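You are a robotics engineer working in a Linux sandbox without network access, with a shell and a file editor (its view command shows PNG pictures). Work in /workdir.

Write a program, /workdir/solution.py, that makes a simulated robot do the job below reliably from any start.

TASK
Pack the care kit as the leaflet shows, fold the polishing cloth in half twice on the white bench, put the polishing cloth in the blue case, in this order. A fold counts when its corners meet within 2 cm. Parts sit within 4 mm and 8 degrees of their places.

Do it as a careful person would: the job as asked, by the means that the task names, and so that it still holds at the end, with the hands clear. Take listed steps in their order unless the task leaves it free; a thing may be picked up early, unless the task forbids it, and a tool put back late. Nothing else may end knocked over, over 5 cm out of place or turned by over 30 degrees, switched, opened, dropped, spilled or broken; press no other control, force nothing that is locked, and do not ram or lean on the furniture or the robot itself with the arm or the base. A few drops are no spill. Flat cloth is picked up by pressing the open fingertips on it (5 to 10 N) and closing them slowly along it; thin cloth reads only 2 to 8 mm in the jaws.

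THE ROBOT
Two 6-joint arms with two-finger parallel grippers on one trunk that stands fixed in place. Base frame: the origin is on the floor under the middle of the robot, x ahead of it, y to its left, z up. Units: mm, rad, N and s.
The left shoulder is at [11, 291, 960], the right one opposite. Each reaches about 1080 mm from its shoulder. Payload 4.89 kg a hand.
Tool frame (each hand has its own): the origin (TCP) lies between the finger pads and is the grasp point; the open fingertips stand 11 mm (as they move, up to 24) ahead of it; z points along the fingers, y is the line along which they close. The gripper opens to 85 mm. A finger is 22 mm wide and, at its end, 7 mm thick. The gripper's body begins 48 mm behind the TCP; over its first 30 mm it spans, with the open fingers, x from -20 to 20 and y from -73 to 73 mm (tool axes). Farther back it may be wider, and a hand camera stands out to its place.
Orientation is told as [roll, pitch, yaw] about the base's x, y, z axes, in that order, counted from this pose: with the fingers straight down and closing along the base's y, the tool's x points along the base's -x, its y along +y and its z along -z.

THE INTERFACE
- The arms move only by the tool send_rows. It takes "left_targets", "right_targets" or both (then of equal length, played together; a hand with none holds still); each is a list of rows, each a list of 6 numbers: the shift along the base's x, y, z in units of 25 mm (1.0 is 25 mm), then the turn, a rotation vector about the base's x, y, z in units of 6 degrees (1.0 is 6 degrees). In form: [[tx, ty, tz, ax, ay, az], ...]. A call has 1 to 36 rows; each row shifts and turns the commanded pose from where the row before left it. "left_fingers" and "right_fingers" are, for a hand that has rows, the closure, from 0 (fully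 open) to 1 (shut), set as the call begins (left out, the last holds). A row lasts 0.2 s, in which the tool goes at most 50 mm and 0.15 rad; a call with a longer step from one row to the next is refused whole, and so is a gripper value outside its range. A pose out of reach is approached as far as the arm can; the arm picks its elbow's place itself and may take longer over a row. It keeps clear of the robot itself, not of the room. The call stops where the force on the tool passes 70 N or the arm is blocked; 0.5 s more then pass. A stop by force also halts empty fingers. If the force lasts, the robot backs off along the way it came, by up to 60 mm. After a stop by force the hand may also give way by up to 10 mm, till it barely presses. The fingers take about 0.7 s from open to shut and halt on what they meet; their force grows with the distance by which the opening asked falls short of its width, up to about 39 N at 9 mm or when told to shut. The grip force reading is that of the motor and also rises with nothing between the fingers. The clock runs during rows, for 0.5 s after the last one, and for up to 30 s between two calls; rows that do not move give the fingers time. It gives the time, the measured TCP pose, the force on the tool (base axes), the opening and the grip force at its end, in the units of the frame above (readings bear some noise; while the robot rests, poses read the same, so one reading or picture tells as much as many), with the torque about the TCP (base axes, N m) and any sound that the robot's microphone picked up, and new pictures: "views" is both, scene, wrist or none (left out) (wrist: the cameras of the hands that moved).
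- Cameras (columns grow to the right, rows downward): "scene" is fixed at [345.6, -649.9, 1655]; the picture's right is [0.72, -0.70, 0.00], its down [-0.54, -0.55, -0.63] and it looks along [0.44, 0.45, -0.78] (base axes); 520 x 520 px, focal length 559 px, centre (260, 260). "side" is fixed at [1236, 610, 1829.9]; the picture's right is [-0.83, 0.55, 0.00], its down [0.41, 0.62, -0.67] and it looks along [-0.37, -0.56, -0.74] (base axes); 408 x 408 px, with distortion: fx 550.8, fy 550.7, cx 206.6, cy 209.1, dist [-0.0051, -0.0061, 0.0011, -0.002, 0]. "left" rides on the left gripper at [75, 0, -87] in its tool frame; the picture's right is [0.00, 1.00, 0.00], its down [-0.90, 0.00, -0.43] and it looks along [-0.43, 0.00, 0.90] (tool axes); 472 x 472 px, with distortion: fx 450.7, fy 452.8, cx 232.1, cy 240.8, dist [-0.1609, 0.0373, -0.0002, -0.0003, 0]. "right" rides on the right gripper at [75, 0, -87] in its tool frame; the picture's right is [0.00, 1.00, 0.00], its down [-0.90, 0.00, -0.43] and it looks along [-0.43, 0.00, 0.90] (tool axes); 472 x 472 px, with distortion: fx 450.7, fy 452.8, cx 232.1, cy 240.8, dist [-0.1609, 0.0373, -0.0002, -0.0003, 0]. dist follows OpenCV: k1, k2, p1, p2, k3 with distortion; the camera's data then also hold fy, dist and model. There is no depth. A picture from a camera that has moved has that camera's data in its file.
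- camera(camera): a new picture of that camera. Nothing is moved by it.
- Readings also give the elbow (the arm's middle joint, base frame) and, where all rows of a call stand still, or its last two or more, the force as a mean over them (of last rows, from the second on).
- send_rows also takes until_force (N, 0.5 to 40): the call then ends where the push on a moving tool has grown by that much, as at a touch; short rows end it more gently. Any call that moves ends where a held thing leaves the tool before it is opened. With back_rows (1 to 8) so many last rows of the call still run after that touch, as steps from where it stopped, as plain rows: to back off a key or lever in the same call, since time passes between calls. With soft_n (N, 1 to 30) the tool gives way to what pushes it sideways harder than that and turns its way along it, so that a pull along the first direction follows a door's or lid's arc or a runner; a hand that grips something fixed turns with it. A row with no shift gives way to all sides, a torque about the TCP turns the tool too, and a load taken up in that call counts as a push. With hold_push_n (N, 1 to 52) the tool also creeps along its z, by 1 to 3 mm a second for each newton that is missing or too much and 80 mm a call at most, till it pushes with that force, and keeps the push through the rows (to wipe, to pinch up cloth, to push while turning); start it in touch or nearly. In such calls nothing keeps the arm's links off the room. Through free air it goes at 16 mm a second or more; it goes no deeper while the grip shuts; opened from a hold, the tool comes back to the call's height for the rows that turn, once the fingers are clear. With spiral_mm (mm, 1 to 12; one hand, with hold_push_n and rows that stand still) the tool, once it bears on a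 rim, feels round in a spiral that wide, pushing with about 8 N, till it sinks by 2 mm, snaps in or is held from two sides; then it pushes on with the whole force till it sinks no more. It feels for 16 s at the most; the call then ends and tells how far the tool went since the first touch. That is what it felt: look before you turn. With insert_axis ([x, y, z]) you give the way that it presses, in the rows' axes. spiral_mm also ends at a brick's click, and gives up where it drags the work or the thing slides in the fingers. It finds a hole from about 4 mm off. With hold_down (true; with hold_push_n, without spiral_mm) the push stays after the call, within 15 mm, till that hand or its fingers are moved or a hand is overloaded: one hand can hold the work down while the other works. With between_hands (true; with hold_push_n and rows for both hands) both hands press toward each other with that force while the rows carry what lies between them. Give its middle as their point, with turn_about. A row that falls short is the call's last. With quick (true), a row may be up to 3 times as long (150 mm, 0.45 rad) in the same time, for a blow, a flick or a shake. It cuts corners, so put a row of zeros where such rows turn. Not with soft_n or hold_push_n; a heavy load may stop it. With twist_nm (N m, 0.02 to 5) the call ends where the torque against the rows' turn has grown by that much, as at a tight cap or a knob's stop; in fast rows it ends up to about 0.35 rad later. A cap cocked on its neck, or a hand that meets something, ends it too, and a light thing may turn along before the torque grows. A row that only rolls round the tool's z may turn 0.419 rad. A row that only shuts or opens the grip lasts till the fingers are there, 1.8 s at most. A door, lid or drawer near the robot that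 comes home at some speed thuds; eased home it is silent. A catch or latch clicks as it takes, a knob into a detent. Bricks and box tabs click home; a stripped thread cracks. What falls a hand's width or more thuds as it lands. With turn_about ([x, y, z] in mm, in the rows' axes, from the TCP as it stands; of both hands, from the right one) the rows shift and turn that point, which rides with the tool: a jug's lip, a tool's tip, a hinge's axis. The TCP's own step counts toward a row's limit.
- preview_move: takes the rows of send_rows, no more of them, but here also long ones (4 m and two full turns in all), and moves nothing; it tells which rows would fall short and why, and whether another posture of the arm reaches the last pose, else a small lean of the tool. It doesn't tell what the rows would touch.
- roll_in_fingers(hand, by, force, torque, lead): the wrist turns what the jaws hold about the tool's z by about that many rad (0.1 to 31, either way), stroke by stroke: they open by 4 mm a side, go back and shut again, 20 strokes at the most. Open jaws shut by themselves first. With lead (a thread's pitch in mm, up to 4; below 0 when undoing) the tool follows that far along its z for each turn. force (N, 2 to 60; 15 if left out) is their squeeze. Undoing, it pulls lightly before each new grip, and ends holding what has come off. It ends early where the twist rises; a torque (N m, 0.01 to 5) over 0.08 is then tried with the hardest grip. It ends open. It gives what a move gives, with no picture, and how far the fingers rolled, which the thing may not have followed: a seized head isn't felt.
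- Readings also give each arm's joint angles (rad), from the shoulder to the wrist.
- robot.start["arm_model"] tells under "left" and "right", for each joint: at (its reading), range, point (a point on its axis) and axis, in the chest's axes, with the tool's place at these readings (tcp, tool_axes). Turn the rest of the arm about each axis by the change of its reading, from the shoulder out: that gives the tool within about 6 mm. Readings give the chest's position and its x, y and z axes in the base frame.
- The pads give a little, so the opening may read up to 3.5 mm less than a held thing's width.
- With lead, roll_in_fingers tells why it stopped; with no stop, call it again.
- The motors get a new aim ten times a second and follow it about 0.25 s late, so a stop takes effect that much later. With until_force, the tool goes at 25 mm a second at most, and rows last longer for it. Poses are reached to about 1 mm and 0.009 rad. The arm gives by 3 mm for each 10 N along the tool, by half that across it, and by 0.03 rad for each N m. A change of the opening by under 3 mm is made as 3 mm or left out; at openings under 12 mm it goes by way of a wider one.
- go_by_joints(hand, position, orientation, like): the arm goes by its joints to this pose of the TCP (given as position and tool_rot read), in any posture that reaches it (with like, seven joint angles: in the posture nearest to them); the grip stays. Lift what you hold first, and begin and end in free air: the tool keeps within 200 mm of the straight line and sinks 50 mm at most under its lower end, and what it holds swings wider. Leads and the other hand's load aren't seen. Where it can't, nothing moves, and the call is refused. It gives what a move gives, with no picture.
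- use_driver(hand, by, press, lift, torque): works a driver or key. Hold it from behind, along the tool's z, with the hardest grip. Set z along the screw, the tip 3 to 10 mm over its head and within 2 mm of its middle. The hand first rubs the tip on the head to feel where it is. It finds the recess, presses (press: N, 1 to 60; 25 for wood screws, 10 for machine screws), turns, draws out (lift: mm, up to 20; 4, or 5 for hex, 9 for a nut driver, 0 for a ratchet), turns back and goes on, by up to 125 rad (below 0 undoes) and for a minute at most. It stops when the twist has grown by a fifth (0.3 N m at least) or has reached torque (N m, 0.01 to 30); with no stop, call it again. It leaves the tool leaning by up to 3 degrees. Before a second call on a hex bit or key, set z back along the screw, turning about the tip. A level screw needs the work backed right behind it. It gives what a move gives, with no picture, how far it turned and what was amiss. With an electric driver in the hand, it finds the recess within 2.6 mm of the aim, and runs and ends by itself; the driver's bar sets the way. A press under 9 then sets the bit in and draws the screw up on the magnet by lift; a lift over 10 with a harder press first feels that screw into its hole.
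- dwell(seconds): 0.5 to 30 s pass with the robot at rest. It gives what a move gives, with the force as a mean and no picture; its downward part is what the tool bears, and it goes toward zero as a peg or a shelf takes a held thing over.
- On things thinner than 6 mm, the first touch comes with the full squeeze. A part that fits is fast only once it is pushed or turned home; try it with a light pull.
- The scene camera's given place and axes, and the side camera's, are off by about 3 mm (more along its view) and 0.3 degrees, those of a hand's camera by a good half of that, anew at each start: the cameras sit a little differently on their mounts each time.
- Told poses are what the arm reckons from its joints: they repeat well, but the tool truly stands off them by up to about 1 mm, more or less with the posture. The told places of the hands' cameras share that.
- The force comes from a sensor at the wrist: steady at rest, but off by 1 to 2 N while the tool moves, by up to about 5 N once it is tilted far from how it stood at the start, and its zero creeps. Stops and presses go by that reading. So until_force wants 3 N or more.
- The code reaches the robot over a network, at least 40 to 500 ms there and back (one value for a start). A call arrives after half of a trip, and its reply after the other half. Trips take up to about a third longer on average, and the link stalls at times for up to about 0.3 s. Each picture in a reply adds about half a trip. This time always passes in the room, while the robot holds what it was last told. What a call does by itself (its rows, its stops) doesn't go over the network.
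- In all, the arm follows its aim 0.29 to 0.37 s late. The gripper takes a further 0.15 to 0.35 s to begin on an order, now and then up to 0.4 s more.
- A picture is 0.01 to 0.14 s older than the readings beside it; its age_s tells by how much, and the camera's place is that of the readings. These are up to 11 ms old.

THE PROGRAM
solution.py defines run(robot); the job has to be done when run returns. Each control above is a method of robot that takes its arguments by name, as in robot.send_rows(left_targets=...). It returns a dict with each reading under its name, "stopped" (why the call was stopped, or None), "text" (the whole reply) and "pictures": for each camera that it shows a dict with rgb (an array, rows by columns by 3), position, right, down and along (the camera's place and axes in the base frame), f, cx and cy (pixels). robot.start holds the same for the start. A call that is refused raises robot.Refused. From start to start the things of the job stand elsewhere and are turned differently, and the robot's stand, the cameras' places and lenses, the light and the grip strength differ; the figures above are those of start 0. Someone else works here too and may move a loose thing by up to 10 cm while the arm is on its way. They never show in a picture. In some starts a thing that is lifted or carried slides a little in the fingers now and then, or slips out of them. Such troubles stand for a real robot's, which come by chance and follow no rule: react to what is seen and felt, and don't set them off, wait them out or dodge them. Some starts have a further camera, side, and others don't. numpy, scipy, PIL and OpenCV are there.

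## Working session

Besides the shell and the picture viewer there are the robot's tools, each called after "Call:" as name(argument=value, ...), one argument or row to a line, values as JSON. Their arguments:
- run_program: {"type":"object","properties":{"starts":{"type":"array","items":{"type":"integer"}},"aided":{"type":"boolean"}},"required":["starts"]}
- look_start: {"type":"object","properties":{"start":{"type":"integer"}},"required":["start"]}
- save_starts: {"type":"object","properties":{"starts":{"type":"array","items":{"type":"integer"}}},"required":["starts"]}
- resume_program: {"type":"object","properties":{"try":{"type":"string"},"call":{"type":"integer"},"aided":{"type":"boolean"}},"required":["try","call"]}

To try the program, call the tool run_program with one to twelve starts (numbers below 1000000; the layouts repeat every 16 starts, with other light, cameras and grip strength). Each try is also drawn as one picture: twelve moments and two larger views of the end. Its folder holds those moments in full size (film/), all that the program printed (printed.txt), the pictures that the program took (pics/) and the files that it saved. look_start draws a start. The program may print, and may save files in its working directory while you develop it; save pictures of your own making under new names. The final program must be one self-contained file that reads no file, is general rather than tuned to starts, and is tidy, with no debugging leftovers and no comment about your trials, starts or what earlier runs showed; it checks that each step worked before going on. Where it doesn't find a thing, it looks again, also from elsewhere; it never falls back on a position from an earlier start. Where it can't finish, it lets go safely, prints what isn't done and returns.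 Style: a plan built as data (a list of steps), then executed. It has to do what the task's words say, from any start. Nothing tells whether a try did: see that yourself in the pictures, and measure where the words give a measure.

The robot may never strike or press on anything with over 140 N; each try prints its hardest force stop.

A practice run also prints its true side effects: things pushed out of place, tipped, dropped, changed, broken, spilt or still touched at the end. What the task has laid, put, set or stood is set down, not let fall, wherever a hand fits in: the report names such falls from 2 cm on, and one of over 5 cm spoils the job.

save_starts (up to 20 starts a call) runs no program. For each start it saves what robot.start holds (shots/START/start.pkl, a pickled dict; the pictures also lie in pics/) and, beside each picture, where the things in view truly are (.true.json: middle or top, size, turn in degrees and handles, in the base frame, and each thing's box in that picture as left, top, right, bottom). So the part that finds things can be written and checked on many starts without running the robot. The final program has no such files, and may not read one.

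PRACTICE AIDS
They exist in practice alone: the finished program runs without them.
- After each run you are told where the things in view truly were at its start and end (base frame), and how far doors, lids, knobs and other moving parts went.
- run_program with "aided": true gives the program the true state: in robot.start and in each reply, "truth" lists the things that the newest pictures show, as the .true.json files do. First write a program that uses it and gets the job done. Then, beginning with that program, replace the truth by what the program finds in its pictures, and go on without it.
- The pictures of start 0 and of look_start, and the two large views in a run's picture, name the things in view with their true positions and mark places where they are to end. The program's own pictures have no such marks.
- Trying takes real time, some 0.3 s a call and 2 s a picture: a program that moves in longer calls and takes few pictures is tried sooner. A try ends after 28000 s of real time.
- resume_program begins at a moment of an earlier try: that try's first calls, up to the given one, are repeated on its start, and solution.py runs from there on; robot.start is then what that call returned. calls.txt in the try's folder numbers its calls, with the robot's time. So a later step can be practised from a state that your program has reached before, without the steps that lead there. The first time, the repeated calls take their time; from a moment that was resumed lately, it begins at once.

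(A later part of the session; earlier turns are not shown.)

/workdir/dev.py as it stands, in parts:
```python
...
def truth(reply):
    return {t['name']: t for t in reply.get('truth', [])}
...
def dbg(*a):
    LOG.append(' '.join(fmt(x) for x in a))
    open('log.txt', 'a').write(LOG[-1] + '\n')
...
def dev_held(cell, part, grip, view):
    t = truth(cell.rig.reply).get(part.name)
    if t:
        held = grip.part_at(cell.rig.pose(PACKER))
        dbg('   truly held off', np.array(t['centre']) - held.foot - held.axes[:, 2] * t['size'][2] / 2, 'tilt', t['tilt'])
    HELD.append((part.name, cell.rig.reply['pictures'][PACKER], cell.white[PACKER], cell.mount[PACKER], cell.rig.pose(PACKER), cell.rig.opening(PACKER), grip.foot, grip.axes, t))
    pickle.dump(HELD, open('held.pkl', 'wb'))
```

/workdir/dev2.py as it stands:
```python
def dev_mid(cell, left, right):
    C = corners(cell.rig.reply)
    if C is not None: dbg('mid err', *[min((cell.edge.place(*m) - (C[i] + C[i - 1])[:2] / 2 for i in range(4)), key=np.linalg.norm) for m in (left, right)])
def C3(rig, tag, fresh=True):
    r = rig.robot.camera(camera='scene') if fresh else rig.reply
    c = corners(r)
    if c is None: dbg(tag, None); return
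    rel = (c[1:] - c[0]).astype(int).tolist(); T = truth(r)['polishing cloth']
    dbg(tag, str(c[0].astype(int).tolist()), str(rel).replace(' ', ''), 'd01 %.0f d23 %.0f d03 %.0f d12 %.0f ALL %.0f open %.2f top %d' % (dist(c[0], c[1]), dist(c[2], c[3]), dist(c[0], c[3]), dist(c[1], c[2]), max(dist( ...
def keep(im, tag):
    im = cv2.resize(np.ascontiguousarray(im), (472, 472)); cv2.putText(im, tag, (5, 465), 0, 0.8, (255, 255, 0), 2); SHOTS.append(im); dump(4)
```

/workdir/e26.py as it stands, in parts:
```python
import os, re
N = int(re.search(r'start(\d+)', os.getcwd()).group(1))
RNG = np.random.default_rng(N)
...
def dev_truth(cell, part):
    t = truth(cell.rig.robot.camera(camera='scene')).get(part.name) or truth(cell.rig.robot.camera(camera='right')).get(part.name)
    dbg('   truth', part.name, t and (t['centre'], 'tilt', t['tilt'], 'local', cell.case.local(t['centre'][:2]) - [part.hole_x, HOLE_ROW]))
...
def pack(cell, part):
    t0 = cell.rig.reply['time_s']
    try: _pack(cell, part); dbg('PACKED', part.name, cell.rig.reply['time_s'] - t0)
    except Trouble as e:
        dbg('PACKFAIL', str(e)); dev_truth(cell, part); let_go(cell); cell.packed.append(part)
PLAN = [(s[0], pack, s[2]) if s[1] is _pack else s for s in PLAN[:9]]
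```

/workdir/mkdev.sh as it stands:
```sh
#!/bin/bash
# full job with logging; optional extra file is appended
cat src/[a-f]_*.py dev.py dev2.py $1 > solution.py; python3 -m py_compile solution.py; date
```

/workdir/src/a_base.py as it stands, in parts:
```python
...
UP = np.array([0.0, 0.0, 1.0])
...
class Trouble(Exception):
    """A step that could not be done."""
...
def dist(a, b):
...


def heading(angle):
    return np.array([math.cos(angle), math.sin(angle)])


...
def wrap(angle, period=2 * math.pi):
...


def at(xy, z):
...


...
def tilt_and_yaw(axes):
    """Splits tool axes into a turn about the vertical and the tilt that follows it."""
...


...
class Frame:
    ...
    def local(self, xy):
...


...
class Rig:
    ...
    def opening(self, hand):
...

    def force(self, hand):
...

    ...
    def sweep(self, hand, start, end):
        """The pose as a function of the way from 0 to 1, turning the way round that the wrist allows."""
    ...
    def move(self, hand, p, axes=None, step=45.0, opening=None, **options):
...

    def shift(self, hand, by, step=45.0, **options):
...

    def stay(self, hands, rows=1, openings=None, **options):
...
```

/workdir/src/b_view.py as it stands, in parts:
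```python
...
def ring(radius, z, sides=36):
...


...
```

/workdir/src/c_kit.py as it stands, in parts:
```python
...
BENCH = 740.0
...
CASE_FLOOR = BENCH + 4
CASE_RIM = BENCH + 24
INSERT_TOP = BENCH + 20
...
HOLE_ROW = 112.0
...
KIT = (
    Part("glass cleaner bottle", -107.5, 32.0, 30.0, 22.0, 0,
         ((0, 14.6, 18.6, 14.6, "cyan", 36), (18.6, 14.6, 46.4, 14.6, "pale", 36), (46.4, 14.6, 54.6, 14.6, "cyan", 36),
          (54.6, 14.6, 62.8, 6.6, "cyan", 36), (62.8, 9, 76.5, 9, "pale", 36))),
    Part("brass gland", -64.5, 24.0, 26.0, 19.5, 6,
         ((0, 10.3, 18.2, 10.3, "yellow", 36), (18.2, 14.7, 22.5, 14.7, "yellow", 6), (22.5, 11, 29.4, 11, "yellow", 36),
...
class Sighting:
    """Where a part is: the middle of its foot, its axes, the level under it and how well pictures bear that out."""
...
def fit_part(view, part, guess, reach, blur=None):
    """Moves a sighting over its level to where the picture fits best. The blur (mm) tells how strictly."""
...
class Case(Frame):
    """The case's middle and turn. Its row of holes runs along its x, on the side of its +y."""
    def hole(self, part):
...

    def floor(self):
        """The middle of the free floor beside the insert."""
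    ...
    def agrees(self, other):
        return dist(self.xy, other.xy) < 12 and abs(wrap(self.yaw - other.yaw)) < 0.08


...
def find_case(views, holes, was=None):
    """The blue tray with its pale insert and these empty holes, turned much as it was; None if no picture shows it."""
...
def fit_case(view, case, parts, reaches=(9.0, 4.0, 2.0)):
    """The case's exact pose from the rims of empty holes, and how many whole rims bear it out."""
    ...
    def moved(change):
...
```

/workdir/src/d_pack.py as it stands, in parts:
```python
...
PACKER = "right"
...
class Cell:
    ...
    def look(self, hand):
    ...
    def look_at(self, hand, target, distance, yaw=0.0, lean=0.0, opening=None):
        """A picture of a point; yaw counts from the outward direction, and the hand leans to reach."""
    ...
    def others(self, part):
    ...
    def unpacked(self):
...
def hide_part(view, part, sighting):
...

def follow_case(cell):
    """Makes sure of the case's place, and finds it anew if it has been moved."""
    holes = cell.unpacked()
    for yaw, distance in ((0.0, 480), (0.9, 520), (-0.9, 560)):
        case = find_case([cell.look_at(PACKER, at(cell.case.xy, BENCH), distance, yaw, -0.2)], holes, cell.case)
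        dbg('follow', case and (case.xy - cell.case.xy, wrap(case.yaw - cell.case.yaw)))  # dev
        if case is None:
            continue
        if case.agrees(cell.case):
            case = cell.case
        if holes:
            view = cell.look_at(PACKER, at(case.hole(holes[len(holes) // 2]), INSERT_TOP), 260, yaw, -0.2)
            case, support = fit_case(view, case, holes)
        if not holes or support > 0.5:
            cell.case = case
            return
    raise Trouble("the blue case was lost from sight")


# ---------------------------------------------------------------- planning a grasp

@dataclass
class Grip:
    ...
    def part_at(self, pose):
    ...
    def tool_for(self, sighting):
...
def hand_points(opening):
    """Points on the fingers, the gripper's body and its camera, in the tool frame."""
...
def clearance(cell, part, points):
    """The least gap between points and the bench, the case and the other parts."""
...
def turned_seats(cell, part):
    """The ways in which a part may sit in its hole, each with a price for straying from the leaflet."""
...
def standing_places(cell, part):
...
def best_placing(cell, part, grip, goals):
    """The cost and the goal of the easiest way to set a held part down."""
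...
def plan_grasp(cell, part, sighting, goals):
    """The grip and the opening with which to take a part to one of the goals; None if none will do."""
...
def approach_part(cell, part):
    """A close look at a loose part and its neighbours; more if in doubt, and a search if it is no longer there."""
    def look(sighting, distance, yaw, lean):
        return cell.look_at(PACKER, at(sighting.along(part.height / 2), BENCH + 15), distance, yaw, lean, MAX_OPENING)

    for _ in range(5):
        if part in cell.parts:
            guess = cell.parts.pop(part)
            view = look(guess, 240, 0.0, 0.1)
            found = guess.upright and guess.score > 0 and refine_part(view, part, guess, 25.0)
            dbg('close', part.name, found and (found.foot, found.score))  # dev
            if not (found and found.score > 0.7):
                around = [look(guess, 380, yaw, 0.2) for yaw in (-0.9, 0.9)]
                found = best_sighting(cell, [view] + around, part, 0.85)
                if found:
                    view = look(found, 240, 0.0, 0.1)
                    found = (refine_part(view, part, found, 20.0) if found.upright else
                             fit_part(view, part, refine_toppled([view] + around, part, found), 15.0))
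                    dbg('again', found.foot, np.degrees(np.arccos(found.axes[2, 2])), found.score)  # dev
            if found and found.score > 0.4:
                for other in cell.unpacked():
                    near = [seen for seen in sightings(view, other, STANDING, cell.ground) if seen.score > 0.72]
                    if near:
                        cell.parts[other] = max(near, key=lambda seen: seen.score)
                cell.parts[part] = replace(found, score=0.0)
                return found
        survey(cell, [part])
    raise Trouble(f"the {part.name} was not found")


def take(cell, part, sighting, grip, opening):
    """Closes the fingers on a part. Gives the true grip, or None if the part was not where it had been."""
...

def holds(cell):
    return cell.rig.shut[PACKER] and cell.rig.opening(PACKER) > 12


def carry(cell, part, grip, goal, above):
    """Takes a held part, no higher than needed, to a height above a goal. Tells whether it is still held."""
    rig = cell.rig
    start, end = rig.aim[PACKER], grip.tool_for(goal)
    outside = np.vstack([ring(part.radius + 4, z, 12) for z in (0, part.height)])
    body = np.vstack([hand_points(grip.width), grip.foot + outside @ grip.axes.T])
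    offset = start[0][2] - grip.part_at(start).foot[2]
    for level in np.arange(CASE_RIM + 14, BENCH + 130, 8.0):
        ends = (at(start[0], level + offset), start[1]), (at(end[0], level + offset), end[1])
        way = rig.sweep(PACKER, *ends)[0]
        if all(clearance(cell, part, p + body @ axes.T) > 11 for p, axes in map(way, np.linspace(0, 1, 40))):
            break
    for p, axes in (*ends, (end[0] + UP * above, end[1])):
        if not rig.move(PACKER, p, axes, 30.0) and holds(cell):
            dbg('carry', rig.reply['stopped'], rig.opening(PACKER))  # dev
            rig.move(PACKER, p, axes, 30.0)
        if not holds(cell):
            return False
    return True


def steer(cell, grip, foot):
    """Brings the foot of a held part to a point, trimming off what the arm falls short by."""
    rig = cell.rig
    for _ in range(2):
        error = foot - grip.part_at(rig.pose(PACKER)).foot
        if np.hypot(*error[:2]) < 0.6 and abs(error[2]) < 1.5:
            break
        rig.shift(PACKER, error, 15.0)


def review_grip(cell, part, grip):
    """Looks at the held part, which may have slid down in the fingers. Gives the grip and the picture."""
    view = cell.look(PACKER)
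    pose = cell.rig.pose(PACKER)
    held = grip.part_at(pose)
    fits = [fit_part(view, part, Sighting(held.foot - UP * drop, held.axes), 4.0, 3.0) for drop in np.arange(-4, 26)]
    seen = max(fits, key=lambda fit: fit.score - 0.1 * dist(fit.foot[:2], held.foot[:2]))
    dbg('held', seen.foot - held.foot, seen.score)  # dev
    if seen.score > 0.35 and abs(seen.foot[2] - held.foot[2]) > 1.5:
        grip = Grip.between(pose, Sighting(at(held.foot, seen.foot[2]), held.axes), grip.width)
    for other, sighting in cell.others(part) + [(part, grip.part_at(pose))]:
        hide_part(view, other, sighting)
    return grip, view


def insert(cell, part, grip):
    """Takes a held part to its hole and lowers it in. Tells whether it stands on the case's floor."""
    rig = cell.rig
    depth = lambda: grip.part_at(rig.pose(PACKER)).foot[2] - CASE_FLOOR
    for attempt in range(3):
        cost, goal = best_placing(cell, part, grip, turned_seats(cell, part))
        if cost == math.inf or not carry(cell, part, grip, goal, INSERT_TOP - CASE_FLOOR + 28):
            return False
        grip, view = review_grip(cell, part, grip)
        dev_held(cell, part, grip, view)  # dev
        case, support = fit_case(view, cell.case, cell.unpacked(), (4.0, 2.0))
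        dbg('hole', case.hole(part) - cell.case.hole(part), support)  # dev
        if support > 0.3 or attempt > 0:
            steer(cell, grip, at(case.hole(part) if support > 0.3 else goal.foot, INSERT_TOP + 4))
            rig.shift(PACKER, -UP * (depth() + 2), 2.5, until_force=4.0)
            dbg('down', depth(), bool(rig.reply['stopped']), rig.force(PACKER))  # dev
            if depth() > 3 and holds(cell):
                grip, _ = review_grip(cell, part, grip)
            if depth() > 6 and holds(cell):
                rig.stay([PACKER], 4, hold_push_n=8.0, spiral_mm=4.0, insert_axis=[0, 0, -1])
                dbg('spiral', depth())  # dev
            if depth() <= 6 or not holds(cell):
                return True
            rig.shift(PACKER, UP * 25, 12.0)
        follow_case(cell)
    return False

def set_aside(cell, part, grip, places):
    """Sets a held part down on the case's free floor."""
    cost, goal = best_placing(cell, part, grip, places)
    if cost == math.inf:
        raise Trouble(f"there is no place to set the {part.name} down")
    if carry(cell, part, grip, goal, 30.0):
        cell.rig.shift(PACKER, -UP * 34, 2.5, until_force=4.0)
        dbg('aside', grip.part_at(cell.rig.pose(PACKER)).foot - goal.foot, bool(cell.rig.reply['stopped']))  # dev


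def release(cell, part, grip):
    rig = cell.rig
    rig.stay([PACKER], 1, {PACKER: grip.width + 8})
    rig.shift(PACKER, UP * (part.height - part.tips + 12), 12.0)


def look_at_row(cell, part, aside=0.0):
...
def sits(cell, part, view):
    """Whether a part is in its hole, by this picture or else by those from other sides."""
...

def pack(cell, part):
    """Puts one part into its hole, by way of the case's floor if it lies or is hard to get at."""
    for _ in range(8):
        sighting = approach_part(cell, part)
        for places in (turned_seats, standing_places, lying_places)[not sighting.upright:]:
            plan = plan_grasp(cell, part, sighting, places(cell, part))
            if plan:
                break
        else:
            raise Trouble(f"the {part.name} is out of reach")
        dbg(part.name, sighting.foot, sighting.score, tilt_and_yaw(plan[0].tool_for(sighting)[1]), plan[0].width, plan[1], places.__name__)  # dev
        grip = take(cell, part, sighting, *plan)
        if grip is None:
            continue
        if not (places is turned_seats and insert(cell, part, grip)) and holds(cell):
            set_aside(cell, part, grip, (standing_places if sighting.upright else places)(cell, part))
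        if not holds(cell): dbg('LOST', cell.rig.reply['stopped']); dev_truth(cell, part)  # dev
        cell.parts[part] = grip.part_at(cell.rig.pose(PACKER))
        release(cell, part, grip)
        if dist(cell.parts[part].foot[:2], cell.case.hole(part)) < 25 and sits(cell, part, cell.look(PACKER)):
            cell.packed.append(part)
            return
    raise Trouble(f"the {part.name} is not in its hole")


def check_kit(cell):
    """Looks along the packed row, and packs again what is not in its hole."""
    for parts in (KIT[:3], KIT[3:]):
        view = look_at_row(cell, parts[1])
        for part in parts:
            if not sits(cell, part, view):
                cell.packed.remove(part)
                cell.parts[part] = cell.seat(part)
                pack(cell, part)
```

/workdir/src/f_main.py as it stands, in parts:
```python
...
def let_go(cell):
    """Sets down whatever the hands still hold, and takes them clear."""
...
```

```bash
cd /workdir && cat src/e_cloth.py
```

```text
# ---------------------------------------------------------------- seeing the cloth

CLOTH = 342.0
SIDE = {"left": 1, "right": -1}
CLOTH_LOOKOUTS = [[(450, 170, 0.1), (650, 170, 0.1)], [(450, 450, 0.1), (650, 430, 0.1), (520, -60, 0.1)]]


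def cloth_patch(views, centre, half, step, level=BENCH + 3):
    """Points of the largest piece of cloth within a square around a place."""
    steps = np.arange(-half, half, step)
    points = grid(centre[0] + steps, centre[1] + steps, level)
    cloth = np.max([mosaic([view], "cloth", points)[0] for view in views], 0) > 0.5
    labels, count = ndimage.label(ndimage.binary_opening(cloth, iterations=2))
    if count == 0:
        return np.zeros((0, 2))
    return points[ndimage.binary_fill_holes(labels == 1 + np.argmax(np.bincount(labels.ravel())[1:]))][:, :2]


@dataclass
class Outline:
    """The cloth from above: its points, one to the square millimetre."""
    points: np.ndarray

    @property
    def middle(self):
        return self.points.mean(0)

    def frame(self, yaw):
        """Axes along its sides, those nearest to a bearing."""
        box = cv2.boxPoints(cv2.minAreaRect(np.float32(self.points)))
        return Frame(self.middle, yaw + wrap(bearing(box[1] - box[0]) - yaw, math.pi / 2))

    def corner(self, frame, x, y):
        """The outermost place of the layers at the corner on the side that two signs give."""
        local = frame.local(self.points) * [x, y]
        near = np.linalg.norm(local - local[np.argmax(local.sum(1))], axis=1) < 20
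        return frame.place(*(local[near].max(0) * [x, y]))

    def is_sheet(self, length, width):
        """Whether it is a rectangle of this size, with its layers within the allowed offset."""
        sides = np.sort(cv2.minAreaRect(np.float32(self.points))[1]) - [width, length]
        dbg('sheet', sides, len(self.points) / length / width)  # dev
        return bool(-20 < sides.min() and sides.max() < 32 and len(self.points) > 0.88 * length * width)


def outline(views, centre, half=300.0, level=BENCH + 3):
    points = cloth_patch(views, centre, half, 1.0, level)
    return Outline(points) if len(points) > 500 else None


def look_down(cell, hand, xy, distance):
    """A picture from nearly straight above, its columns along the bench's edge."""
    return cell.look_at(hand, at(xy, BENCH), distance, cell.edge.yaw - cell.rig.reach[hand].outward(xy), -0.35, MAX_OPENING)


def edge_in(views, guess, depths, alongs):
    """The bench's near edge, searched at these depths from a guess; its x leads onto the bench."""
    step = depths[1] - depths[0]
    points = grid(depths, alongs, BENCH)
    points[..., :2] = guess.place(points[..., 0], points[..., 1])
    pale, seen = mosaic(views, "pale", points)
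    bare = seen & (mosaic(views, "cloth", points)[0] < 0.3)
    rise = ndimage.gaussian_filter1d(pale, 4.0, axis=0, order=1) * 10 * ndimage.minimum_filter1d(bare, 25, axis=0)
    found = np.array([(along, depths[0] + step * summit(line[None])[1][0])
                      for along, line in zip(alongs, rise.T) if line.max() > 0.45]).reshape(-1, 2)
    if len(found) < 8:
        return None
    misses = lambda line: line[0] + line[1] * found[:, 0] - found[:, 1]
    line = least_squares(misses, [np.median(found[:, 1]), 0.0], loss="cauchy", f_scale=step).x
    if np.median(np.abs(misses(line))) > 2 * step:
        return None
    return Frame(guess.place(line[0], 0.0), guess.yaw - math.atan(line[1]))


def find_edge(cell):
    """Finds the bench's near edge from afar, then from close by."""
    for y in (-50.0, -250.0, 100.0):
        cell.edge = Frame(np.array([500.0, 0.0]), 0.0)
        wide = look_down(cell, PACKER, np.array([500.0, y]), 480)
        rough = edge_in([wide], cell.edge, np.arange(-260, 260, 2.0), y + np.arange(-240, 240, 6.0))
        if rough:
            cell.edge = rough
            views = [look_down(cell, PACKER, rough.place(25, along), 280) for along in (-40, 170)]
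            cell.edge = edge_in(views, rough, np.arange(-25, 25, 0.6), np.arange(-180, 320, 4.0))
            dbg('edge', rough.xy, rough.yaw, cell.edge and (cell.edge.xy, cell.edge.yaw * 1000))  # dev
            if cell.edge:
                return
    cell.edge = None
    raise Trouble("the edge of the white bench was not found")


def search_cloth(cell):
    """The cloth's rough outline, from wherever it takes."""
    cell.park("right")
    views = []
    for lookouts in CLOTH_LOOKOUTS:
        for x, y, lean in lookouts:
            cell.travel("left", np.array([x, y, BENCH + 420.0]), tool(0, lean - 0.3), MAX_OPENING)
            views.append(cell.look("left"))
        points = cloth_patch(views, cell.edge.place(250, 150), 600, 3.0)
        found = outline(views, points.mean(0)) if len(points) else None
        if found and len(found.points) > 0.9 * CLOTH ** 2:
            break
    if not found:
        raise Trouble("the polishing cloth was not found")
    return found


def still_there(views, shape):
    """Whether the pictures show the cloth where an outline has it."""
    steps = np.arange(-300, 300, 4.0)
    points = grid(shape.middle[0] + steps, shape.middle[1] + steps, BENCH + 3)
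    cloth, seen = mosaic(views, "cloth", points)
    expected = np.zeros(seen.shape, bool)
    expected[tuple(np.clip((shape.points - shape.middle + 302) // 4, 0, len(steps) - 1).astype(int).T)] = True
    return not ndimage.binary_erosion(seen & (expected != (cloth > 0.5)), iterations=2).sum() > 12


# ---------------------------------------------------------------- handling the cloth

OVERHANG_GAP = 4.0
SPLAY = 0.12


def fingertips(xy, height, axes, opening=0.0):
    """The pose that puts the middle between the fingertips at a height over the bench."""
    return at(xy, BENCH + height) - tip_ahead(opening) * axes[:, 2], axes


def beak(yaw, lean, side, splay=0.0):
    """Tool axes that lean towards a bearing with one finger over the other, the camera on the given side."""
    return tool(yaw - side * math.pi / 2, lean, yaw) @ turn([0, -splay, 0])


def pinched(cell, hands):
    return all(cell.rig.opening(hand) > 0.9 for hand in hands)


def carry_cloth(cell, poses, keys, step=15.0):
    arrived = cell.rig.trace(poses, keys, step)
    if not arrived: dbg('SHORT', cell.rig.reply['stopped'], keys[-1], *[(h, cell.rig.pose(h)[0], p[0]) for h, p in poses(*keys[-1]).items()])  # dev
    if not pinched(cell, poses(*keys[-1])):
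        raise Trouble("the cloth slipped out of the fingers")
    if not arrived:
        raise Trouble("the cloth could not be carried along its way")


def rise(cell, hands):
    """Takes hands up from the cloth, slowly at first."""
    rig = cell.rig
    rig.glide({h: (rig.aim[h][0] + 35 * UP, None) for h in hands}, 8.0)
    rig.glide({h: (at(rig.aim[h][0], TRAVEL + 25), None) for h in hands})


def gather(cell, hands):
    """Presses the open fingertips on flat cloth and closes them slowly along it. Tells whether all hold some."""
    rig = cell.rig
    rig.stay(hands, 4, hold_push_n=7.0)
    for opening, rows in ((24, 2), (14, 2), (0, 6)):
        rig.stay(hands, rows, {h: opening for h in hands}, hold_push_n=7.0)
    dbg('gather', *[rig.opening(h) for h in hands])  # dev
    return pinched(cell, hands)


def pinch_overhang(cell, spots, splay):
    """Takes cloth by its faces where it hangs over the edge, at these places along it. Gives the fingers' lean."""
    rig, edge = cell.rig, cell.edge

    def poses(out, height, opening, lean):
        """Out and height are those of the lower fingertip."""
        found = {}
        for hand, along in spots.items():
            p, axes = fingertips(edge.place(-out, along), height, beak(edge.yaw, lean, SIDE[hand], splay), opening)
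            found[hand] = p + axes[:, 1] * np.sign(axes[2, 1]) * opening / 2, axes
        return found

    for lean in (0.8, 0.72, 0.64, 0.56):
        wide = min(50 / math.sin(lean), MAX_OPENING)
        stages = [poses(0, 150, wide, 0.2), poses(40, 50, wide, lean), poses(38, -32, wide, lean),
                  poses(OVERHANG_GAP, -32, wide, lean), poses(OVERHANG_GAP, 7, wide, lean)]
        if rig.reaches(stages):
            break
    dbg('lean', lean)  # dev
    for _ in range(3):
        for stage, step in zip(stages, (45, 45, 25, 10, 8)):
            if not rig.glide(stage, step, {h: wide for h in spots}):
                dbg('hem', rig.reply['stopped'], [(rig.pose(h)[0], stage[h][0]) for h in spots])  # dev
                raise Trouble("the cloth at the edge of the bench is out of reach")
        for opening in (56, 40, 24, 10):
            rig.glide(poses(OVERHANG_GAP - 1, 7, opening, lean), openings={h: opening for h in spots})
        rig.stay(spots, 1, {h: 0 for h in spots})
        dbg('faces', *[rig.opening(h) for h in spots])  # dev
        if pinched(cell, spots):
            return lean
        slip_out(cell, spots, edge.yaw)
    raise Trouble("the end of the cloth could not be pinched")


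def slip_out(cell, hands, yaw):
    """Raises the upper of two leaning fingers and draws both back, so that the end that they held lies down."""
    rig = cell.rig
    upward = {h: rig.aim[h][1][:, 1] * np.sign(rig.aim[h][1][2, 1]) for h in hands}
    rig.glide({h: (rig.aim[h][0] + 11 * upward[h], None) for h in hands}, 4.0, {h: 26 for h in hands})
    rig.glide({h: (rig.aim[h][0] + at(-32 * heading(yaw), 4), None) for h in hands}, 6.0)
    rise(cell, hands)


def fold_once(cell):
    """Lifts the cloth by its middle line, so that it hangs in half, and lays it with one end over the edge."""
    rig, edge = cell.rig, cell.edge
    half = CLOTH / 2 - 14

    def bar(x, y, yaw, half, height, lean=0.0):
        """The left hand is the one that ends up far out, and may lean to get there."""
        return {h: fingertips(edge.place(x, y) + SIDE[h] * half * heading(edge.yaw + yaw), height,
                              tool(edge.yaw + yaw, lean * (h == "left"))) for h in HANDS}

    def laying(skew, lean, y):
        """The hem touches down first, clear of the edge; the fold follows it down in an arc."""
        return [(half - 6 + skew * share, y + back, 0.04, half - 2, height, lean) for share, back, height in
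                ((1, 215, 184), (1, 205, 166), (1, 155, 136), (1, 80, 70), (0.8, 20, 25), (0.5, 5, 8), (0, 0, 6))]

    def slack(keys):
        return min(rig.reach[h].slack(*pose) for key in keys for h, pose in bar(*key).items())

    shape = search_cloth(cell)
    for _ in range(5):
        frame = shape.frame(edge.yaw)
        views = [look_down(cell, h, frame.place(0, SIDE[h] * CLOTH / 2), 440) for h in HANDS]
        shape = outline(views, shape.middle)
        if not (shape and shape.is_sheet(CLOTH, CLOTH)):
            shape = search_cloth(cell)
            continue
        frame = shape.frame(edge.yaw)
        left, right = (edge.local(np.mean([(outline([view], shape.middle) or shape).corner(frame, x, y) for x in (1, -1)], 0))
                       for view, y in zip(views, (1, -1)))
        dev_mid(cell, left, right)  # dev
        start = (*(left + right) / 2, bearing(left - right), half)
        dbg('start', start, slack([(*start, 2), (*start, 184)]))  # dev
        rig.glide(bar(*start, 130), openings={h: 38 for h in HANDS})
        if not still_there([cell.look(h) for h in HANDS], shape):
            dbg('moved?')  # dev
            continue
        rig.glide(bar(*start, 30))
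        rig.glide(bar(*start, 2), 10.0)
        if gather(cell, HANDS):
            break
        rig.stay(HANDS, 5, {h: 38 for h in HANDS})
        rise(cell, HANDS)
    else:
        raise Trouble("the polishing cloth could not be picked up by its middle")
    keys = max((laying(skew, lean, y) for skew in (60, 40, 20, 0) for lean in (0.0, 0.1, 0.2, 0.3) for y in (10, 35, 60, 85)),
               key=lambda keys: min(slack(keys), 10))
    dbg('lay', keys[0], slack(keys))  # dev
    carry_cloth(cell, bar, [(*start, 2, 0), (*start, 20, 0), (*start[:3], half - 2, 184, 0)] + keys)
    rig.stay(HANDS, 4, {h: 22 for h in HANDS})
    rise(cell, HANDS)
    cell.park("left")
    middle = keys[-1][1] + CLOTH / 4
    views = [look_down(cell, "right", edge.place(depth, middle), distance) for depth, distance in ((200, 360), (10, 280))]
    C3(rig, 'fold1', False); keep(rig.reply['pictures']['right']['rgb'][::-1, ::-1], 'fold1')  # dev
    strip = outline(views, edge.place(140, middle))
    cell.cloth = outline(views[1:], edge.place(0, middle), 130, BENCH - 2)
    if not (strip and cell.cloth and strip.is_sheet(CLOTH, CLOTH / 2)):
        raise Trouble("the first fold is not even")


def fold_again(cell):
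    """Lifts the strip by its overhanging end, lays the other end at the edge and brings the held end onto it."""
    rig, edge = cell.rig, cell.edge
    ends = {h: edge.local(cell.cloth.corner(edge, -1, SIDE[h])) for h in HANDS}
    dbg('ends', ends)  # dev
    spots = {h: ends[h][1] - SIDE[h] * 22 for h in HANDS}
    half, y = (spots["left"] - spots["right"]) / 2, (spots["left"] + spots["right"]) / 2

    def bar(x, height, lean=0.0, along=y, yaw=0.0):
        return {h: fingertips(edge.place(x, along) + SIDE[h] * half * heading(edge.yaw + yaw + math.pi / 2), height,
                              beak(edge.yaw + yaw, lean, SIDE[h], SPLAY)) for h in HANDS}

    def free_corner(hand):
        seen = outline([cell.look(hand)], edge.place(-40, y + SIDE[hand] * (half + 10)), 80)
        if seen is None:
            raise Trouble("the free end of the cloth is not where it was laid")
        return edge.local(seen.corner(edge, -1, SIDE[hand]))

    rig.glide({h: (p + [0, SIDE[h] * 60, 0], axes) for h, (p, axes) in bar(0, 220, 0.1).items()})
    lean = pinch_overhang(cell, spots, SPLAY)
    carry_cloth(cell, bar, [(1 - OVERHANG_GAP, 7, lean), (0, 40, 0.6), (60, 200, 0.2)])
    for pull in (279, 269, 259):
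        outward = next((tilt for tilt in (0.0, 0.1, 0.2, 0.3)
                        if all(rig.reach[h].slack(*pose) > 4 for h, pose in bar(pull, 90, tilt).items())), 0.4)
        dbg('outward', outward)  # dev
        carry_cloth(cell, bar, [(60, 200, 0.2), (70, 300, 0), (50, 335, 0), (25, 346, 0), (-28, 346, 0)])
        rig.robot.dwell(seconds=1.5)
        carry_cloth(cell, bar, [(-28, 346, 0), (-28, 308, 0), (40, 300, 0), (160, 205, 0), (pull - 40, 90, outward)])
        carry_cloth(cell, bar, [(pull - 40, 90, outward), (pull, 90, outward)], 4.0)
        carry_cloth(cell, bar, [(pull, 90, outward), (140, 125, 0), (75, 90, 0), (40, 75, 0)])
        free = {h: free_corner(h) for h in HANDS}
        dbg('free', pull, free); C3(rig, 'laid', False)  # dev
        if free["left"][0] + free["right"][0] < -26 or pull < 260:
            break
        carry_cloth(cell, bar, [(40, 75, 0), (60, 200, 0.2)])
    yaw = np.clip(bearing(free["left"] - free["right"]) - bearing(ends["left"] - ends["right"]), -0.14, 0.14)
    goal = Frame(free["left"], yaw).place(*([-OVERHANG_GAP, y - 2] - ends["left"]))
    dbg('goal', goal, yaw)  # dev
    carry_cloth(cell, bar, [(40, 75, 0, y, 0), (goal[0] + 18, 40, lean, goal[1], yaw), (goal[0], 14, lean, goal[1], yaw)], 8.0)
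    slip_out(cell, HANDS, edge.yaw + yaw)
    cell.park("left")
    follow_case(cell)
    middle = edge.place(goal[0] + 65, goal[1])
    cell.cloth = outline([look_down(cell, "right", middle, 320)], middle, 200)
    keep(rig.reply['pictures']['right']['rgb'][::-1, ::-1], 'fold2'); C3(rig, 'FOLD2', False)  # dev
    if not (cell.cloth and cell.cloth.is_sheet(CLOTH / 2, CLOTH / 2)):
        raise Trouble("the second fold is not even")


def case_in_place(cell, view):
    """Whether a picture shows the case's free floor where it is taken to be, as far as the cloth lets it."""
    points = grid(np.arange(-120, 121, 6.0), np.arange(-130, 70, 6.0), CASE_FLOOR)
    points[..., :2] = cell.case.place(points[..., 0], points[..., 1])
    pale, seen = mosaic([view], "pale", points)
    dbg('floor', seen.sum(), (seen & (pale > 0.5)).sum())  # dev
    return (seen & (pale > 0.5)).sum() <= 0.12 * seen.sum()


def stow_cloth(cell):
    """Takes the folded cloth by the middle of its open end and lays it on the free floor of the case."""
    rig, edge = cell.rig, cell.edge

    def held(x, y, height, yaw, lean):
        return {PACKER: fingertips((x, y), height, beak(yaw, lean, SIDE[PACKER]))}

    def laying(yaw):
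        """The cloth comes to lie from the fingers towards this bearing."""
        floor = Frame(cell.case.floor(), yaw)
        return [(*floor.place(x, 0), height, yaw, lean) for x, height, lean in
                ((96, 255, 0.15), (96, 168, 0.15), (88, 150, 0.15), (60, 134, 0), (1, 86, 0), (-34, 52, 0.3),
                 (-62, 28, 0.7), (-70, 18, 0.8))]

    def ease(keys):
        return min(20, *(rig.reach[PACKER].slack(*held(*key)[PACKER]) for key in keys)) - abs(keys[0][3])

    middle = edge.local(cell.cloth.middle)[1]
    lean = pinch_overhang(cell, {PACKER: middle}, 0.0)
    carry_cloth(cell, held, [(*edge.place(x, middle), height, edge.yaw, tilt) for x, height, tilt in
                             ((1 - OVERHANG_GAP, 7, lean), (0, 40, 0.6), (50, 120, 0.3), (90, 170, 0.2), (100, 255, 0.15))])
    for _ in range(3):
        keys = max((laying(wrap(cell.case.yaw + k * math.pi)) for k in (0, 1)), key=ease)
        dbg('keys', keys[0], ease(keys))  # dev
        rig.glide(held(*keys[0]), 20.0)
        there = case_in_place(cell, cell.look(PACKER))
        keep(rig.reply['pictures']['right']['rgb'][::-1, ::-1], 'over')  # dev
        if there:
            break
        follow_case(cell)
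    carry_cloth(cell, held, keys, 9.0)
    slip_out(cell, [PACKER], keys[0][3])
    cell.cloth = outline([look_down(cell, PACKER, cell.case.floor(), 400)], cell.case.floor(), 135, CASE_FLOOR + 8)
    keep(rig.reply['pictures']['right']['rgb'][::-1, ::-1], 'case'); C3(rig, 'CASE', False)  # dev
    if not (cell.cloth and cell.cloth.is_sheet(CLOTH / 2, CLOTH / 2)):
        raise Trouble("the cloth does not lie folded in the case")
    dbg('in case', cell.case.local(cell.cloth.points).min(0), cell.case.local(cell.cloth.points).max(0))  # dev
    if (np.abs(cell.case.local(cell.cloth.points)) < CASE_HALF).all(1).mean() < 0.97:
        raise Trouble("the cloth hangs out of the case")
```

```bash
cd /workdir && grep -h "^follow" runs/03[4-5]*/log.txt | sort | uniq | head -40; cp -r src old/src_039 && python3 - <<'E'
import re
p='src/d_pack.py'; s=open(p).read()
def sub(a,b):
    global s
    assert s.count(a)==1,(a,s.count(a)); s=s.replace(a,b)
i=s.index('def follow_case'); j=s.index('# ---------------------------------------------------------------- planning a grasp')
s=s[:i]+'''def follow_case(cell):
    """Makes sure of the case's place, and finds it anew if it has been moved."""
    holes, views = cell.unpacked(), []
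    for yaw, distance in ((0.0, 480), (0.9, 520), (-0.9, 560)):
        views.append(cell.look_at(PACKER, at(cell.case.xy, BENCH), distance, yaw, -0.2))
        case = find_case(views, holes, cell.case)
        dbg('follow', case and (case.xy - cell.case.xy, wrap(case.yaw - cell.case.yaw)))  # dev
        if case:
            break
    else:
        raise Trouble("the blue case was lost from sight")
    if not case.agrees(cell.case):
        cell.case = case
    if holes:
        view = cell.look_at(PACKER, at(cell.case.hole(holes[len(holes) // 2]), INSERT_TOP), 260, 0.0, -0.2)
        case, support = fit_case(view, cell.case, holes)
        dbg('follow fit', case.xy - cell.case.xy, wrap(case.yaw - cell.case.yaw), support)  # dev
        if support > 0.5:
            cell.case = case


'''+s[j:]
sub('''def holds(cell):
    return cell.rig.shut[PACKER] and cell.rig.opening(PACKER) > 12
''','''def holds(cell, grip):
    return cell.rig.opening(PACKER) > grip.width - 8
''')
i=s.index('def carry(cell'); j=s.index('def steer')
s=s[:i]+'''def carry(cell, part, grip, goal, above):
    """Takes a held part, no higher than needed, to a height above a goal. Tells whether it is still held."""
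    rig = cell.rig
    start, end = rig.aim[PACKER], grip.tool_for(goal)
    outside = np.vstack([ring(part.radius + 4, z, 12) for z in (0, part.height)])
    body = np.vstack([hand_points(grip.width), grip.foot + outside @ grip.axes.T])
    offset = start[0][2] - grip.part_at(start).foot[2]
    for level in np.arange(CASE_RIM + 14, BENCH + 130, 8.0) + offset:
        way = rig.sweep(PACKER, *[(at(p, level), axes) for p, axes in (start, end)])[0]
        if all(clearance(cell, part, p + body @ axes.T) > 11 for p, axes in map(way, np.linspace(0, 1, 40))):
            break
    level += part.slide_room
    for p, axes in ((at(start[0], level), start[1]), (at(end[0], level), end[1]), (end[0] + UP * above, end[1])):
        if not rig.move(PACKER, p, axes, 30.0) and holds(cell, grip):
            dbg('carry', rig.reply['stopped'], rig.opening(PACKER))  # dev
            rig.move(PACKER, p, axes, 30.0)
        if not holds(cell, grip):
            return False
    return True


'''+s[j:]
i=s.index('def review_grip'); j=s.index('def set_aside')
s=s[:i]+'''def review_grip(cell, part, grip):
    """Corrects the grip of a part that has slid down in the fingers. Gives the picture, with the parts marked."""
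    view = cell.look(PACKER)
    pose = cell.rig.pose(PACKER)
    held = grip.part_at(pose)
    fits = [fit_part(view, part, Sighting(held.foot - UP * drop, held.axes), 4.0, 3.0)
            for drop in np.arange(-4, 14 + part.slide_room + 6)]
    seen = max(fits, key=lambda fit: fit.score - 0.1 * dist(fit.foot[:2], held.foot[:2]))
    dbg('held', seen.foot - held.foot, seen.score)  # dev
    if seen.score > 0.35 and abs(seen.foot[2] - held.foot[2]) > 1.5:
        grip.foot = pose[1].T @ (at(held.foot, seen.foot[2]) - pose[0])
    for other, sighting in cell.others(part) + [(part, grip.part_at(pose))]:
        hide_part(view, other, sighting)
    return view


def insert(cell, part, grip, case_checked):
    """Takes a held part to its hole and lowers it in. Tells whether it stands on the case's floor."""
    rig = cell.rig
    depth = lambda: grip.part_at(rig.pose(PACKER)).foot[2] - CASE_FLOOR
    cost, goal = best_placing(cell, part, grip, turned_seats(cell, part))
    if cost == math.inf or not carry(cell, part, grip, goal, INSERT_TOP - CASE_FLOOR + 28):
        return False
    view = review_grip(cell, part, grip)
    dev_held(cell, part, grip, view)  # dev
    case, support = fit_case(view, cell.case, cell.unpacked(), (4.0, 2.0))
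    dbg('hole', case.hole(part) - cell.case.hole(part), support)  # dev
    if support < 0.3 and not case_checked:
        return False
    steer(cell, grip, at(goal.foot if support < 0.3 else case.hole(part), INSERT_TOP + 4))
    rig.shift(PACKER, -UP * (depth() + 2), 2.5, until_force=4.0)
    dbg('down', depth(), bool(rig.reply['stopped']), rig.force(PACKER))  # dev
    if depth() > 3 and holds(cell, grip):
        review_grip(cell, part, grip)
    if depth() > 6 and holds(cell, grip):
        rig.stay([PACKER], 4, hold_push_n=8.0, spiral_mm=4.0, insert_axis=[0, 0, -1])
        dbg('spiral', depth())  # dev
    return depth() <= 6


'''+s[j:]
sub('''    """Sets a held part down on the case's free floor."""''','''    """Sets a held part down at the easiest of these places."""''')
sub('''def release(cell, part, grip):
    rig = cell.rig
''','''def release(cell, part, grip):
    """Opens the fingers and takes them up. A part that has slid to their very tips is lowered first."""
    rig = cell.rig
    if rig.opening(PACKER) > 12 and not holds(cell, grip):
        rig.move(PACKER, at(rig.aim[PACKER][0], BENCH + 50), None, 2.5, until_force=4.0)
''')
i=s.index('def pack(cell'); j=s.index('def check_kit')
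s=s[:i]+'''def pack(cell, part):
    """Puts one part into its hole, by way of the case's floor if it lies or is hard to get at."""
    case_checked = False
    for _ in range(8):
        sighting = approach_part(cell, part)
        for places in (turned_seats, standing_places, lying_places)[not sighting.upright:]:
            plan = plan_grasp(cell, part, sighting, places(cell, part))
            if plan:
                break
        else:
            raise Trouble(f"the {part.name} is out of reach")
        dbg(part.name, sighting.foot, sighting.score, tilt_and_yaw(plan[0].tool_for(sighting)[1]), plan[0].width, plan[1], places.__name__)  # dev
        grip = take(cell, part, sighting, *plan)
        if grip is None:
            continue
        if places is not turned_seats:
            set_aside(cell, part, grip, places(cell, part))
        elif not insert(cell, part, grip, case_checked) and holds(cell, grip):
            set_aside(cell, part, grip, [(sighting, -10.0)] + standing_places(cell, part))
        if not holds(cell, grip): dbg('LOST', cell.rig.reply['stopped'], cell.rig.opening(PACKER)); dev_truth(cell, part)  # dev
        cell.parts[part] = grip.part_at(cell.rig.pose(PACKER))
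        release(cell, part, grip)
        if dist(cell.parts[part].foot[:2], cell.case.hole(part)) < 25 and sits(cell, part, cell.look(PACKER)):
            cell.packed.append(part)
            return
        if places is turned_seats:
            follow_case(cell)
            case_checked = True
    raise Trouble(f"the {part.name} is not in its hole")


'''+s[j:]
sub("np.degrees(np.arccos(found.axes[2, 2]))","np.degrees(np.arccos(min(found.axes[2, 2], 1)))")
sub("np.arange(-4, 14 + part.slide_room + 6)","np.arange(-4, 20 + part.slide_room)")
open(p,'w').write(s)
p='src/c_kit.py'; s=open(p).read()
sub('''    @property
    def sunk(self):''','''    @property
    def slide_room(self):
        """Room to leave under a tall part, which may slide far down in the fingers and still be held."""
        return max(self.height - 56.0, 0.0)

    @property
    def sunk(self):''')
sub("dist(self.xy, other.xy) < 12 and abs(wrap(self.yaw - other.yaw)) < 0.08","dist(self.xy, other.xy) < 8 and abs(wrap(self.yaw - other.yaw)) < 0.05")
open(p,'w').write(s)
E
```

```text
follow [[-0.01 -1.69] 0.00]
follow [[-0.05 -2.04] 0.01]
follow [[-0.09 -1.94] 0.01]
follow [[-0.32 -1.81] 0.00]
follow [[-0.33 -3.62] 0.03]
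follow [[-0.36 -0.39] 0.00]
follow [[-0.65 -3.84] 0.03]
follow [[-0.68 -2.13] 0.02]
follow [[-0.89 -2.24] 0.00]
follow [[-0.91 -2.09] 0.02]
follow [[-1.12 -2.46] 0.01]
follow [[-1.57 -1.45] 0.01]
follow [[-1.59 -1.19] 0.01]
follow [[-1.91 -0.05] 0.00]
follow [[-1.98 -1.27] -0.05]
follow [[-2.13 -3.30] 0.00]
follow [[-2.17 -3.30] 0.00]
follow [[0.20 -0.06] 0.00]
follow [[0.46 1.52] 0.00]
follow [[0.59 -0.53] 0.00]
follow [[0.68 -0.46] 0.00]
follow [[0.87 -0.09] 0.00]
follow [[0.92 -3.58] -0.02]
follow [[1.11 -1.44] 0.00]
follow [[1.37 0.13] 0.03]
follow [[1.42 -3.77] -0.02]
follow [[1.97 -1.14] 0.00]
follow [[15.6 -65.3] 3.12]
follow [[31.8 -59.0] 3.13]
follow [[67.4 -3.38] 3.14]
```

```bash
cd /workdir && sed -i 's/abs(wrap(self.yaw - other.yaw)) < 0.05/abs(wrap(self.yaw - other.yaw)) < 0.08/' src/c_kit.py && cat > e27.py <<'E'
import os, re
N = int(re.search(r'start(\d+)', os.getcwd()).group(1))
RNG = np.random.default_rng(N)
SLIDE = [[23, 29, 46][N % 3]]
_take = take
def take(cell, part, sighting, grip, opening):
    true = _take(cell, part, sighting, grip, opening)
    if true and part is KIT[0] and SLIDE:
        s = SLIDE.pop(); rig = cell.rig
        rig.stay([PACKER], 3, {PACKER: opening}); rig.shift(PACKER, UP * s, 10.0); rig.stay([PACKER], 1, {PACKER: 0})
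        dbg('SLID', s, rig.opening(PACKER))
    return true
def dev_truth(cell, part):
    t = truth(cell.rig.robot.camera(camera='scene')).get(part.name) or truth(cell.rig.robot.camera(camera='right')).get(part.name)
    dbg('   truth', part.name, t and (t['centre'], 'tilt', t['tilt'], 'local', cell.case.local(t['centre'][:2]) - [part.hole_x, HOLE_ROW]))
_pack = pack
REAL = []
def pack(cell, part):
    t0 = cell.rig.reply['time_s']
    if not REAL: REAL.append(cell.case)
    if KIT.index(part) in (2, 5) and len(REAL) < 3:
        REAL.append(0); cell.case = Case(cell.case.xy + 30 * heading(RNG.uniform(0, 6.28)), cell.case.yaw + RNG.uniform(-0.1, 0.1)); dbg('CASE CORRUPTED')
    try: _pack(cell, part); dbg('PACKED', part.name, cell.rig.reply['time_s'] - t0, cell.case.xy - REAL[0].xy, cell.case.yaw - REAL[0].yaw)
    except Trouble as e:
        dbg('PACKFAIL', str(e)); dev_truth(cell, part); let_go(cell); cell.packed.append(part)
PLAN = [(s[0], pack, s[2]) if s[1] is _pack else s for s in PLAN[:10]]
E
./mkdev.sh e27.py
```

```text
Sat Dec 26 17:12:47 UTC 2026
```

Call:
run_program(
  starts=[111,112,113],
  aided=true,
)

```text
start 111: the program ran to its end; ended at 332 s after 210 calls; force stops 0; side effects: none; picture: runs/040_start111/film.png
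truly, at the start (base frame, mm): care case middle [654.0, -444.0, 752.0], turned 87.0 degrees; glass cleaner bottle middle [677.0, -207.0, 778.0], turned -46.0 degrees; brass gland middle [416.0, -237.0, 759.0], turned -67.0 degrees; grease tub middle [556.0, -254.0, 758.0], turned -23.0 degrees; stopping plug middle [490.0, -138.0, 754.0], turned -103.0 degrees; drying capsule middle [468.0, -261.0, 761.0], turned -65.0 degrees; touch-up paint pot middle [451.0, -45.0, 758.0], turned 17.0 degrees; polishing cloth middle [652.0, 76.0, 741.0], its own corners [[460.0, 237.0, 741.0], [494.0, -105.0, 741.0], [835.0, -78.0, 741.0], [801.0, 264.0, 741.0]], 100% lying open; white bench top [757.0, -50.0, 740.0], turned -90.0 degrees; blue case top [685.0, -445.0, 744.0], turned 87.0 degrees
truly, at the end (base frame, mm): care case middle [654.0, -444.0, 752.0], turned 87.0 degrees; glass cleaner bottle middle [537.0, -545.0, 782.0], turned -79.0 degrees; brass gland middle [539.0, -502.0, 763.0], turned 26.0 degrees; grease tub middle [542.0, -460.0, 762.0], turned 87.0 degrees; stopping plug middle [545.0, -417.0, 758.0], turned 87.0 degrees; drying capsule middle [545.0, -374.0, 765.0], turned -67.0 degrees; touch-up paint pot middle [548.0, -331.0, 762.0], turned -17.0 degrees; polishing cloth middle [652.0, 76.0, 741.0], its own corners [[460.0, 237.0, 741.0], [494.0, -105.0, 741.0], [835.0, -78.0, 741.0], [801.0, 264.0, 741.0]], 100% lying open; white bench top [757.0, -50.0, 740.0], turned -90.0 degrees; blue case top [685.0, -445.0, 744.0], turned 87.0 degrees
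The kit is packed, and the folded cloth is in the case.

start 112: the program ran to its end; ended at 397 s after 244 calls; force stops 0; side effects: none; picture: runs/040_start112/film.png
truly, at the start (base frame, mm): care case middle [815.0, -401.0, 752.0], turned -85.0 degrees; glass cleaner bottle middle [970.0, -164.0, 778.0], turned -120.0 degrees; brass gland middle [699.0, -196.0, 759.0], turned -137.0 degrees; grease tub middle [870.0, -186.0, 758.0], turned 66.0 degrees; stopping plug middle [612.0, -363.0, 754.0], turned 4.0 degrees; drying capsule middle [622.0, -228.0, 761.0], turned 98.0 degrees; touch-up paint pot middle [768.0, -155.0, 758.0], turned 46.0 degrees; polishing cloth middle [798.0, 104.0, 741.0], its own corners [[606.0, 265.0, 741.0], [640.0, -77.0, 741.0], [980.0, -50.0, 741.0], [947.0, 291.0, 741.0]], 100% lying open; white bench top [907.0, -50.0, 740.0], turned -90.0 degrees; blue case top [784.0, -404.0, 744.0], turned -85.0 degrees
truly, at the end (base frame, mm): care case middle [815.0, -401.0, 752.0], turned -85.0 degrees; glass cleaner bottle middle [917.0, -285.0, 782.0], turned -85.0 degrees; brass gland middle [921.0, -328.0, 763.0], turned -85.0 degrees; grease tub middle [925.0, -370.0, 762.0], turned -85.0 degrees; stopping plug middle [928.0, -412.0, 758.0], turned -145.0 degrees; drying capsule middle [931.0, -456.0, 765.0], turned 87.0 degrees; touch-up paint pot middle [936.0, -499.0, 762.0], turned 36.0 degrees; polishing cloth middle [798.0, 104.0, 741.0], its own corners [[606.0, 265.0, 741.0], [640.0, -77.0, 741.0], [980.0, -50.0, 741.0], [947.0, 291.0, 741.0]], 100% lying open; white bench top [907.0, -50.0, 740.0], turned -90.0 degrees; blue case top [784.0, -404.0, 744.0], turned -85.0 degrees
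The kit is packed, and the folded cloth is in the case.

start 113: the program ran to its end; ended at 392 s after 241 calls; force stops 0; side effects: none; picture: runs/040_start113/film.png
truly, at the start (base frame, mm): care case middle [697.0, -425.0, 752.0], turned -22.0 degrees; glass cleaner bottle middle [867.0, -116.0, 778.0], turned -82.0 degrees; brass gland middle [492.0, -12.0, 759.0], turned 122.0 degrees; grease tub middle [801.0, -184.0, 758.0], turned -148.0 degrees; stopping plug middle [649.0, -151.0, 754.0], turned -33.0 degrees; drying capsule middle [492.0, -87.0, 761.0], turned 12.0 degrees; touch-up paint pot middle [497.0, -166.0, 758.0], turned 34.0 degrees; polishing cloth middle [690.0, 109.0, 741.0], its own corners [[504.0, 276.0, 741.0], [526.0, -67.0, 741.0], [867.0, -51.0, 741.0], [845.0, 291.0, 741.0]], 100% lying open; white bench top [807.0, 0.0, 740.0], turned -90.0 degrees; blue case top [685.0, -453.0, 744.0], turned -22.0 degrees
truly, at the end (base frame, mm): care case middle [697.0, -425.0, 752.0], turned -22.0 degrees; glass cleaner bottle middle [639.0, -281.0, 782.0], turned -89.0 degrees; brass gland middle [678.0, -297.0, 763.0], turned 98.0 degrees; grease tub middle [718.0, -312.0, 762.0], turned -21.0 degrees; stopping plug middle [759.0, -328.0, 758.0], turned -82.0 degrees; drying capsule middle [798.0, -345.0, 765.0], turned 50.0 degrees; touch-up paint pot middle [837.0, -361.0, 762.0], turned 8.0 degrees; polishing cloth middle [690.0, 109.0, 741.0], its own corners [[504.0, 276.0, 741.0], [526.0, -67.0, 741.0], [867.0, -51.0, 741.0], [845.0, 291.0, 741.0]], 100% lying open; white bench top [807.0, 0.0, 740.0], turned -90.0 degrees; blue case top [685.0, -453.0, 744.0], turned -22.0 degrees
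The kit is packed, and the folded cloth is in the case.
```

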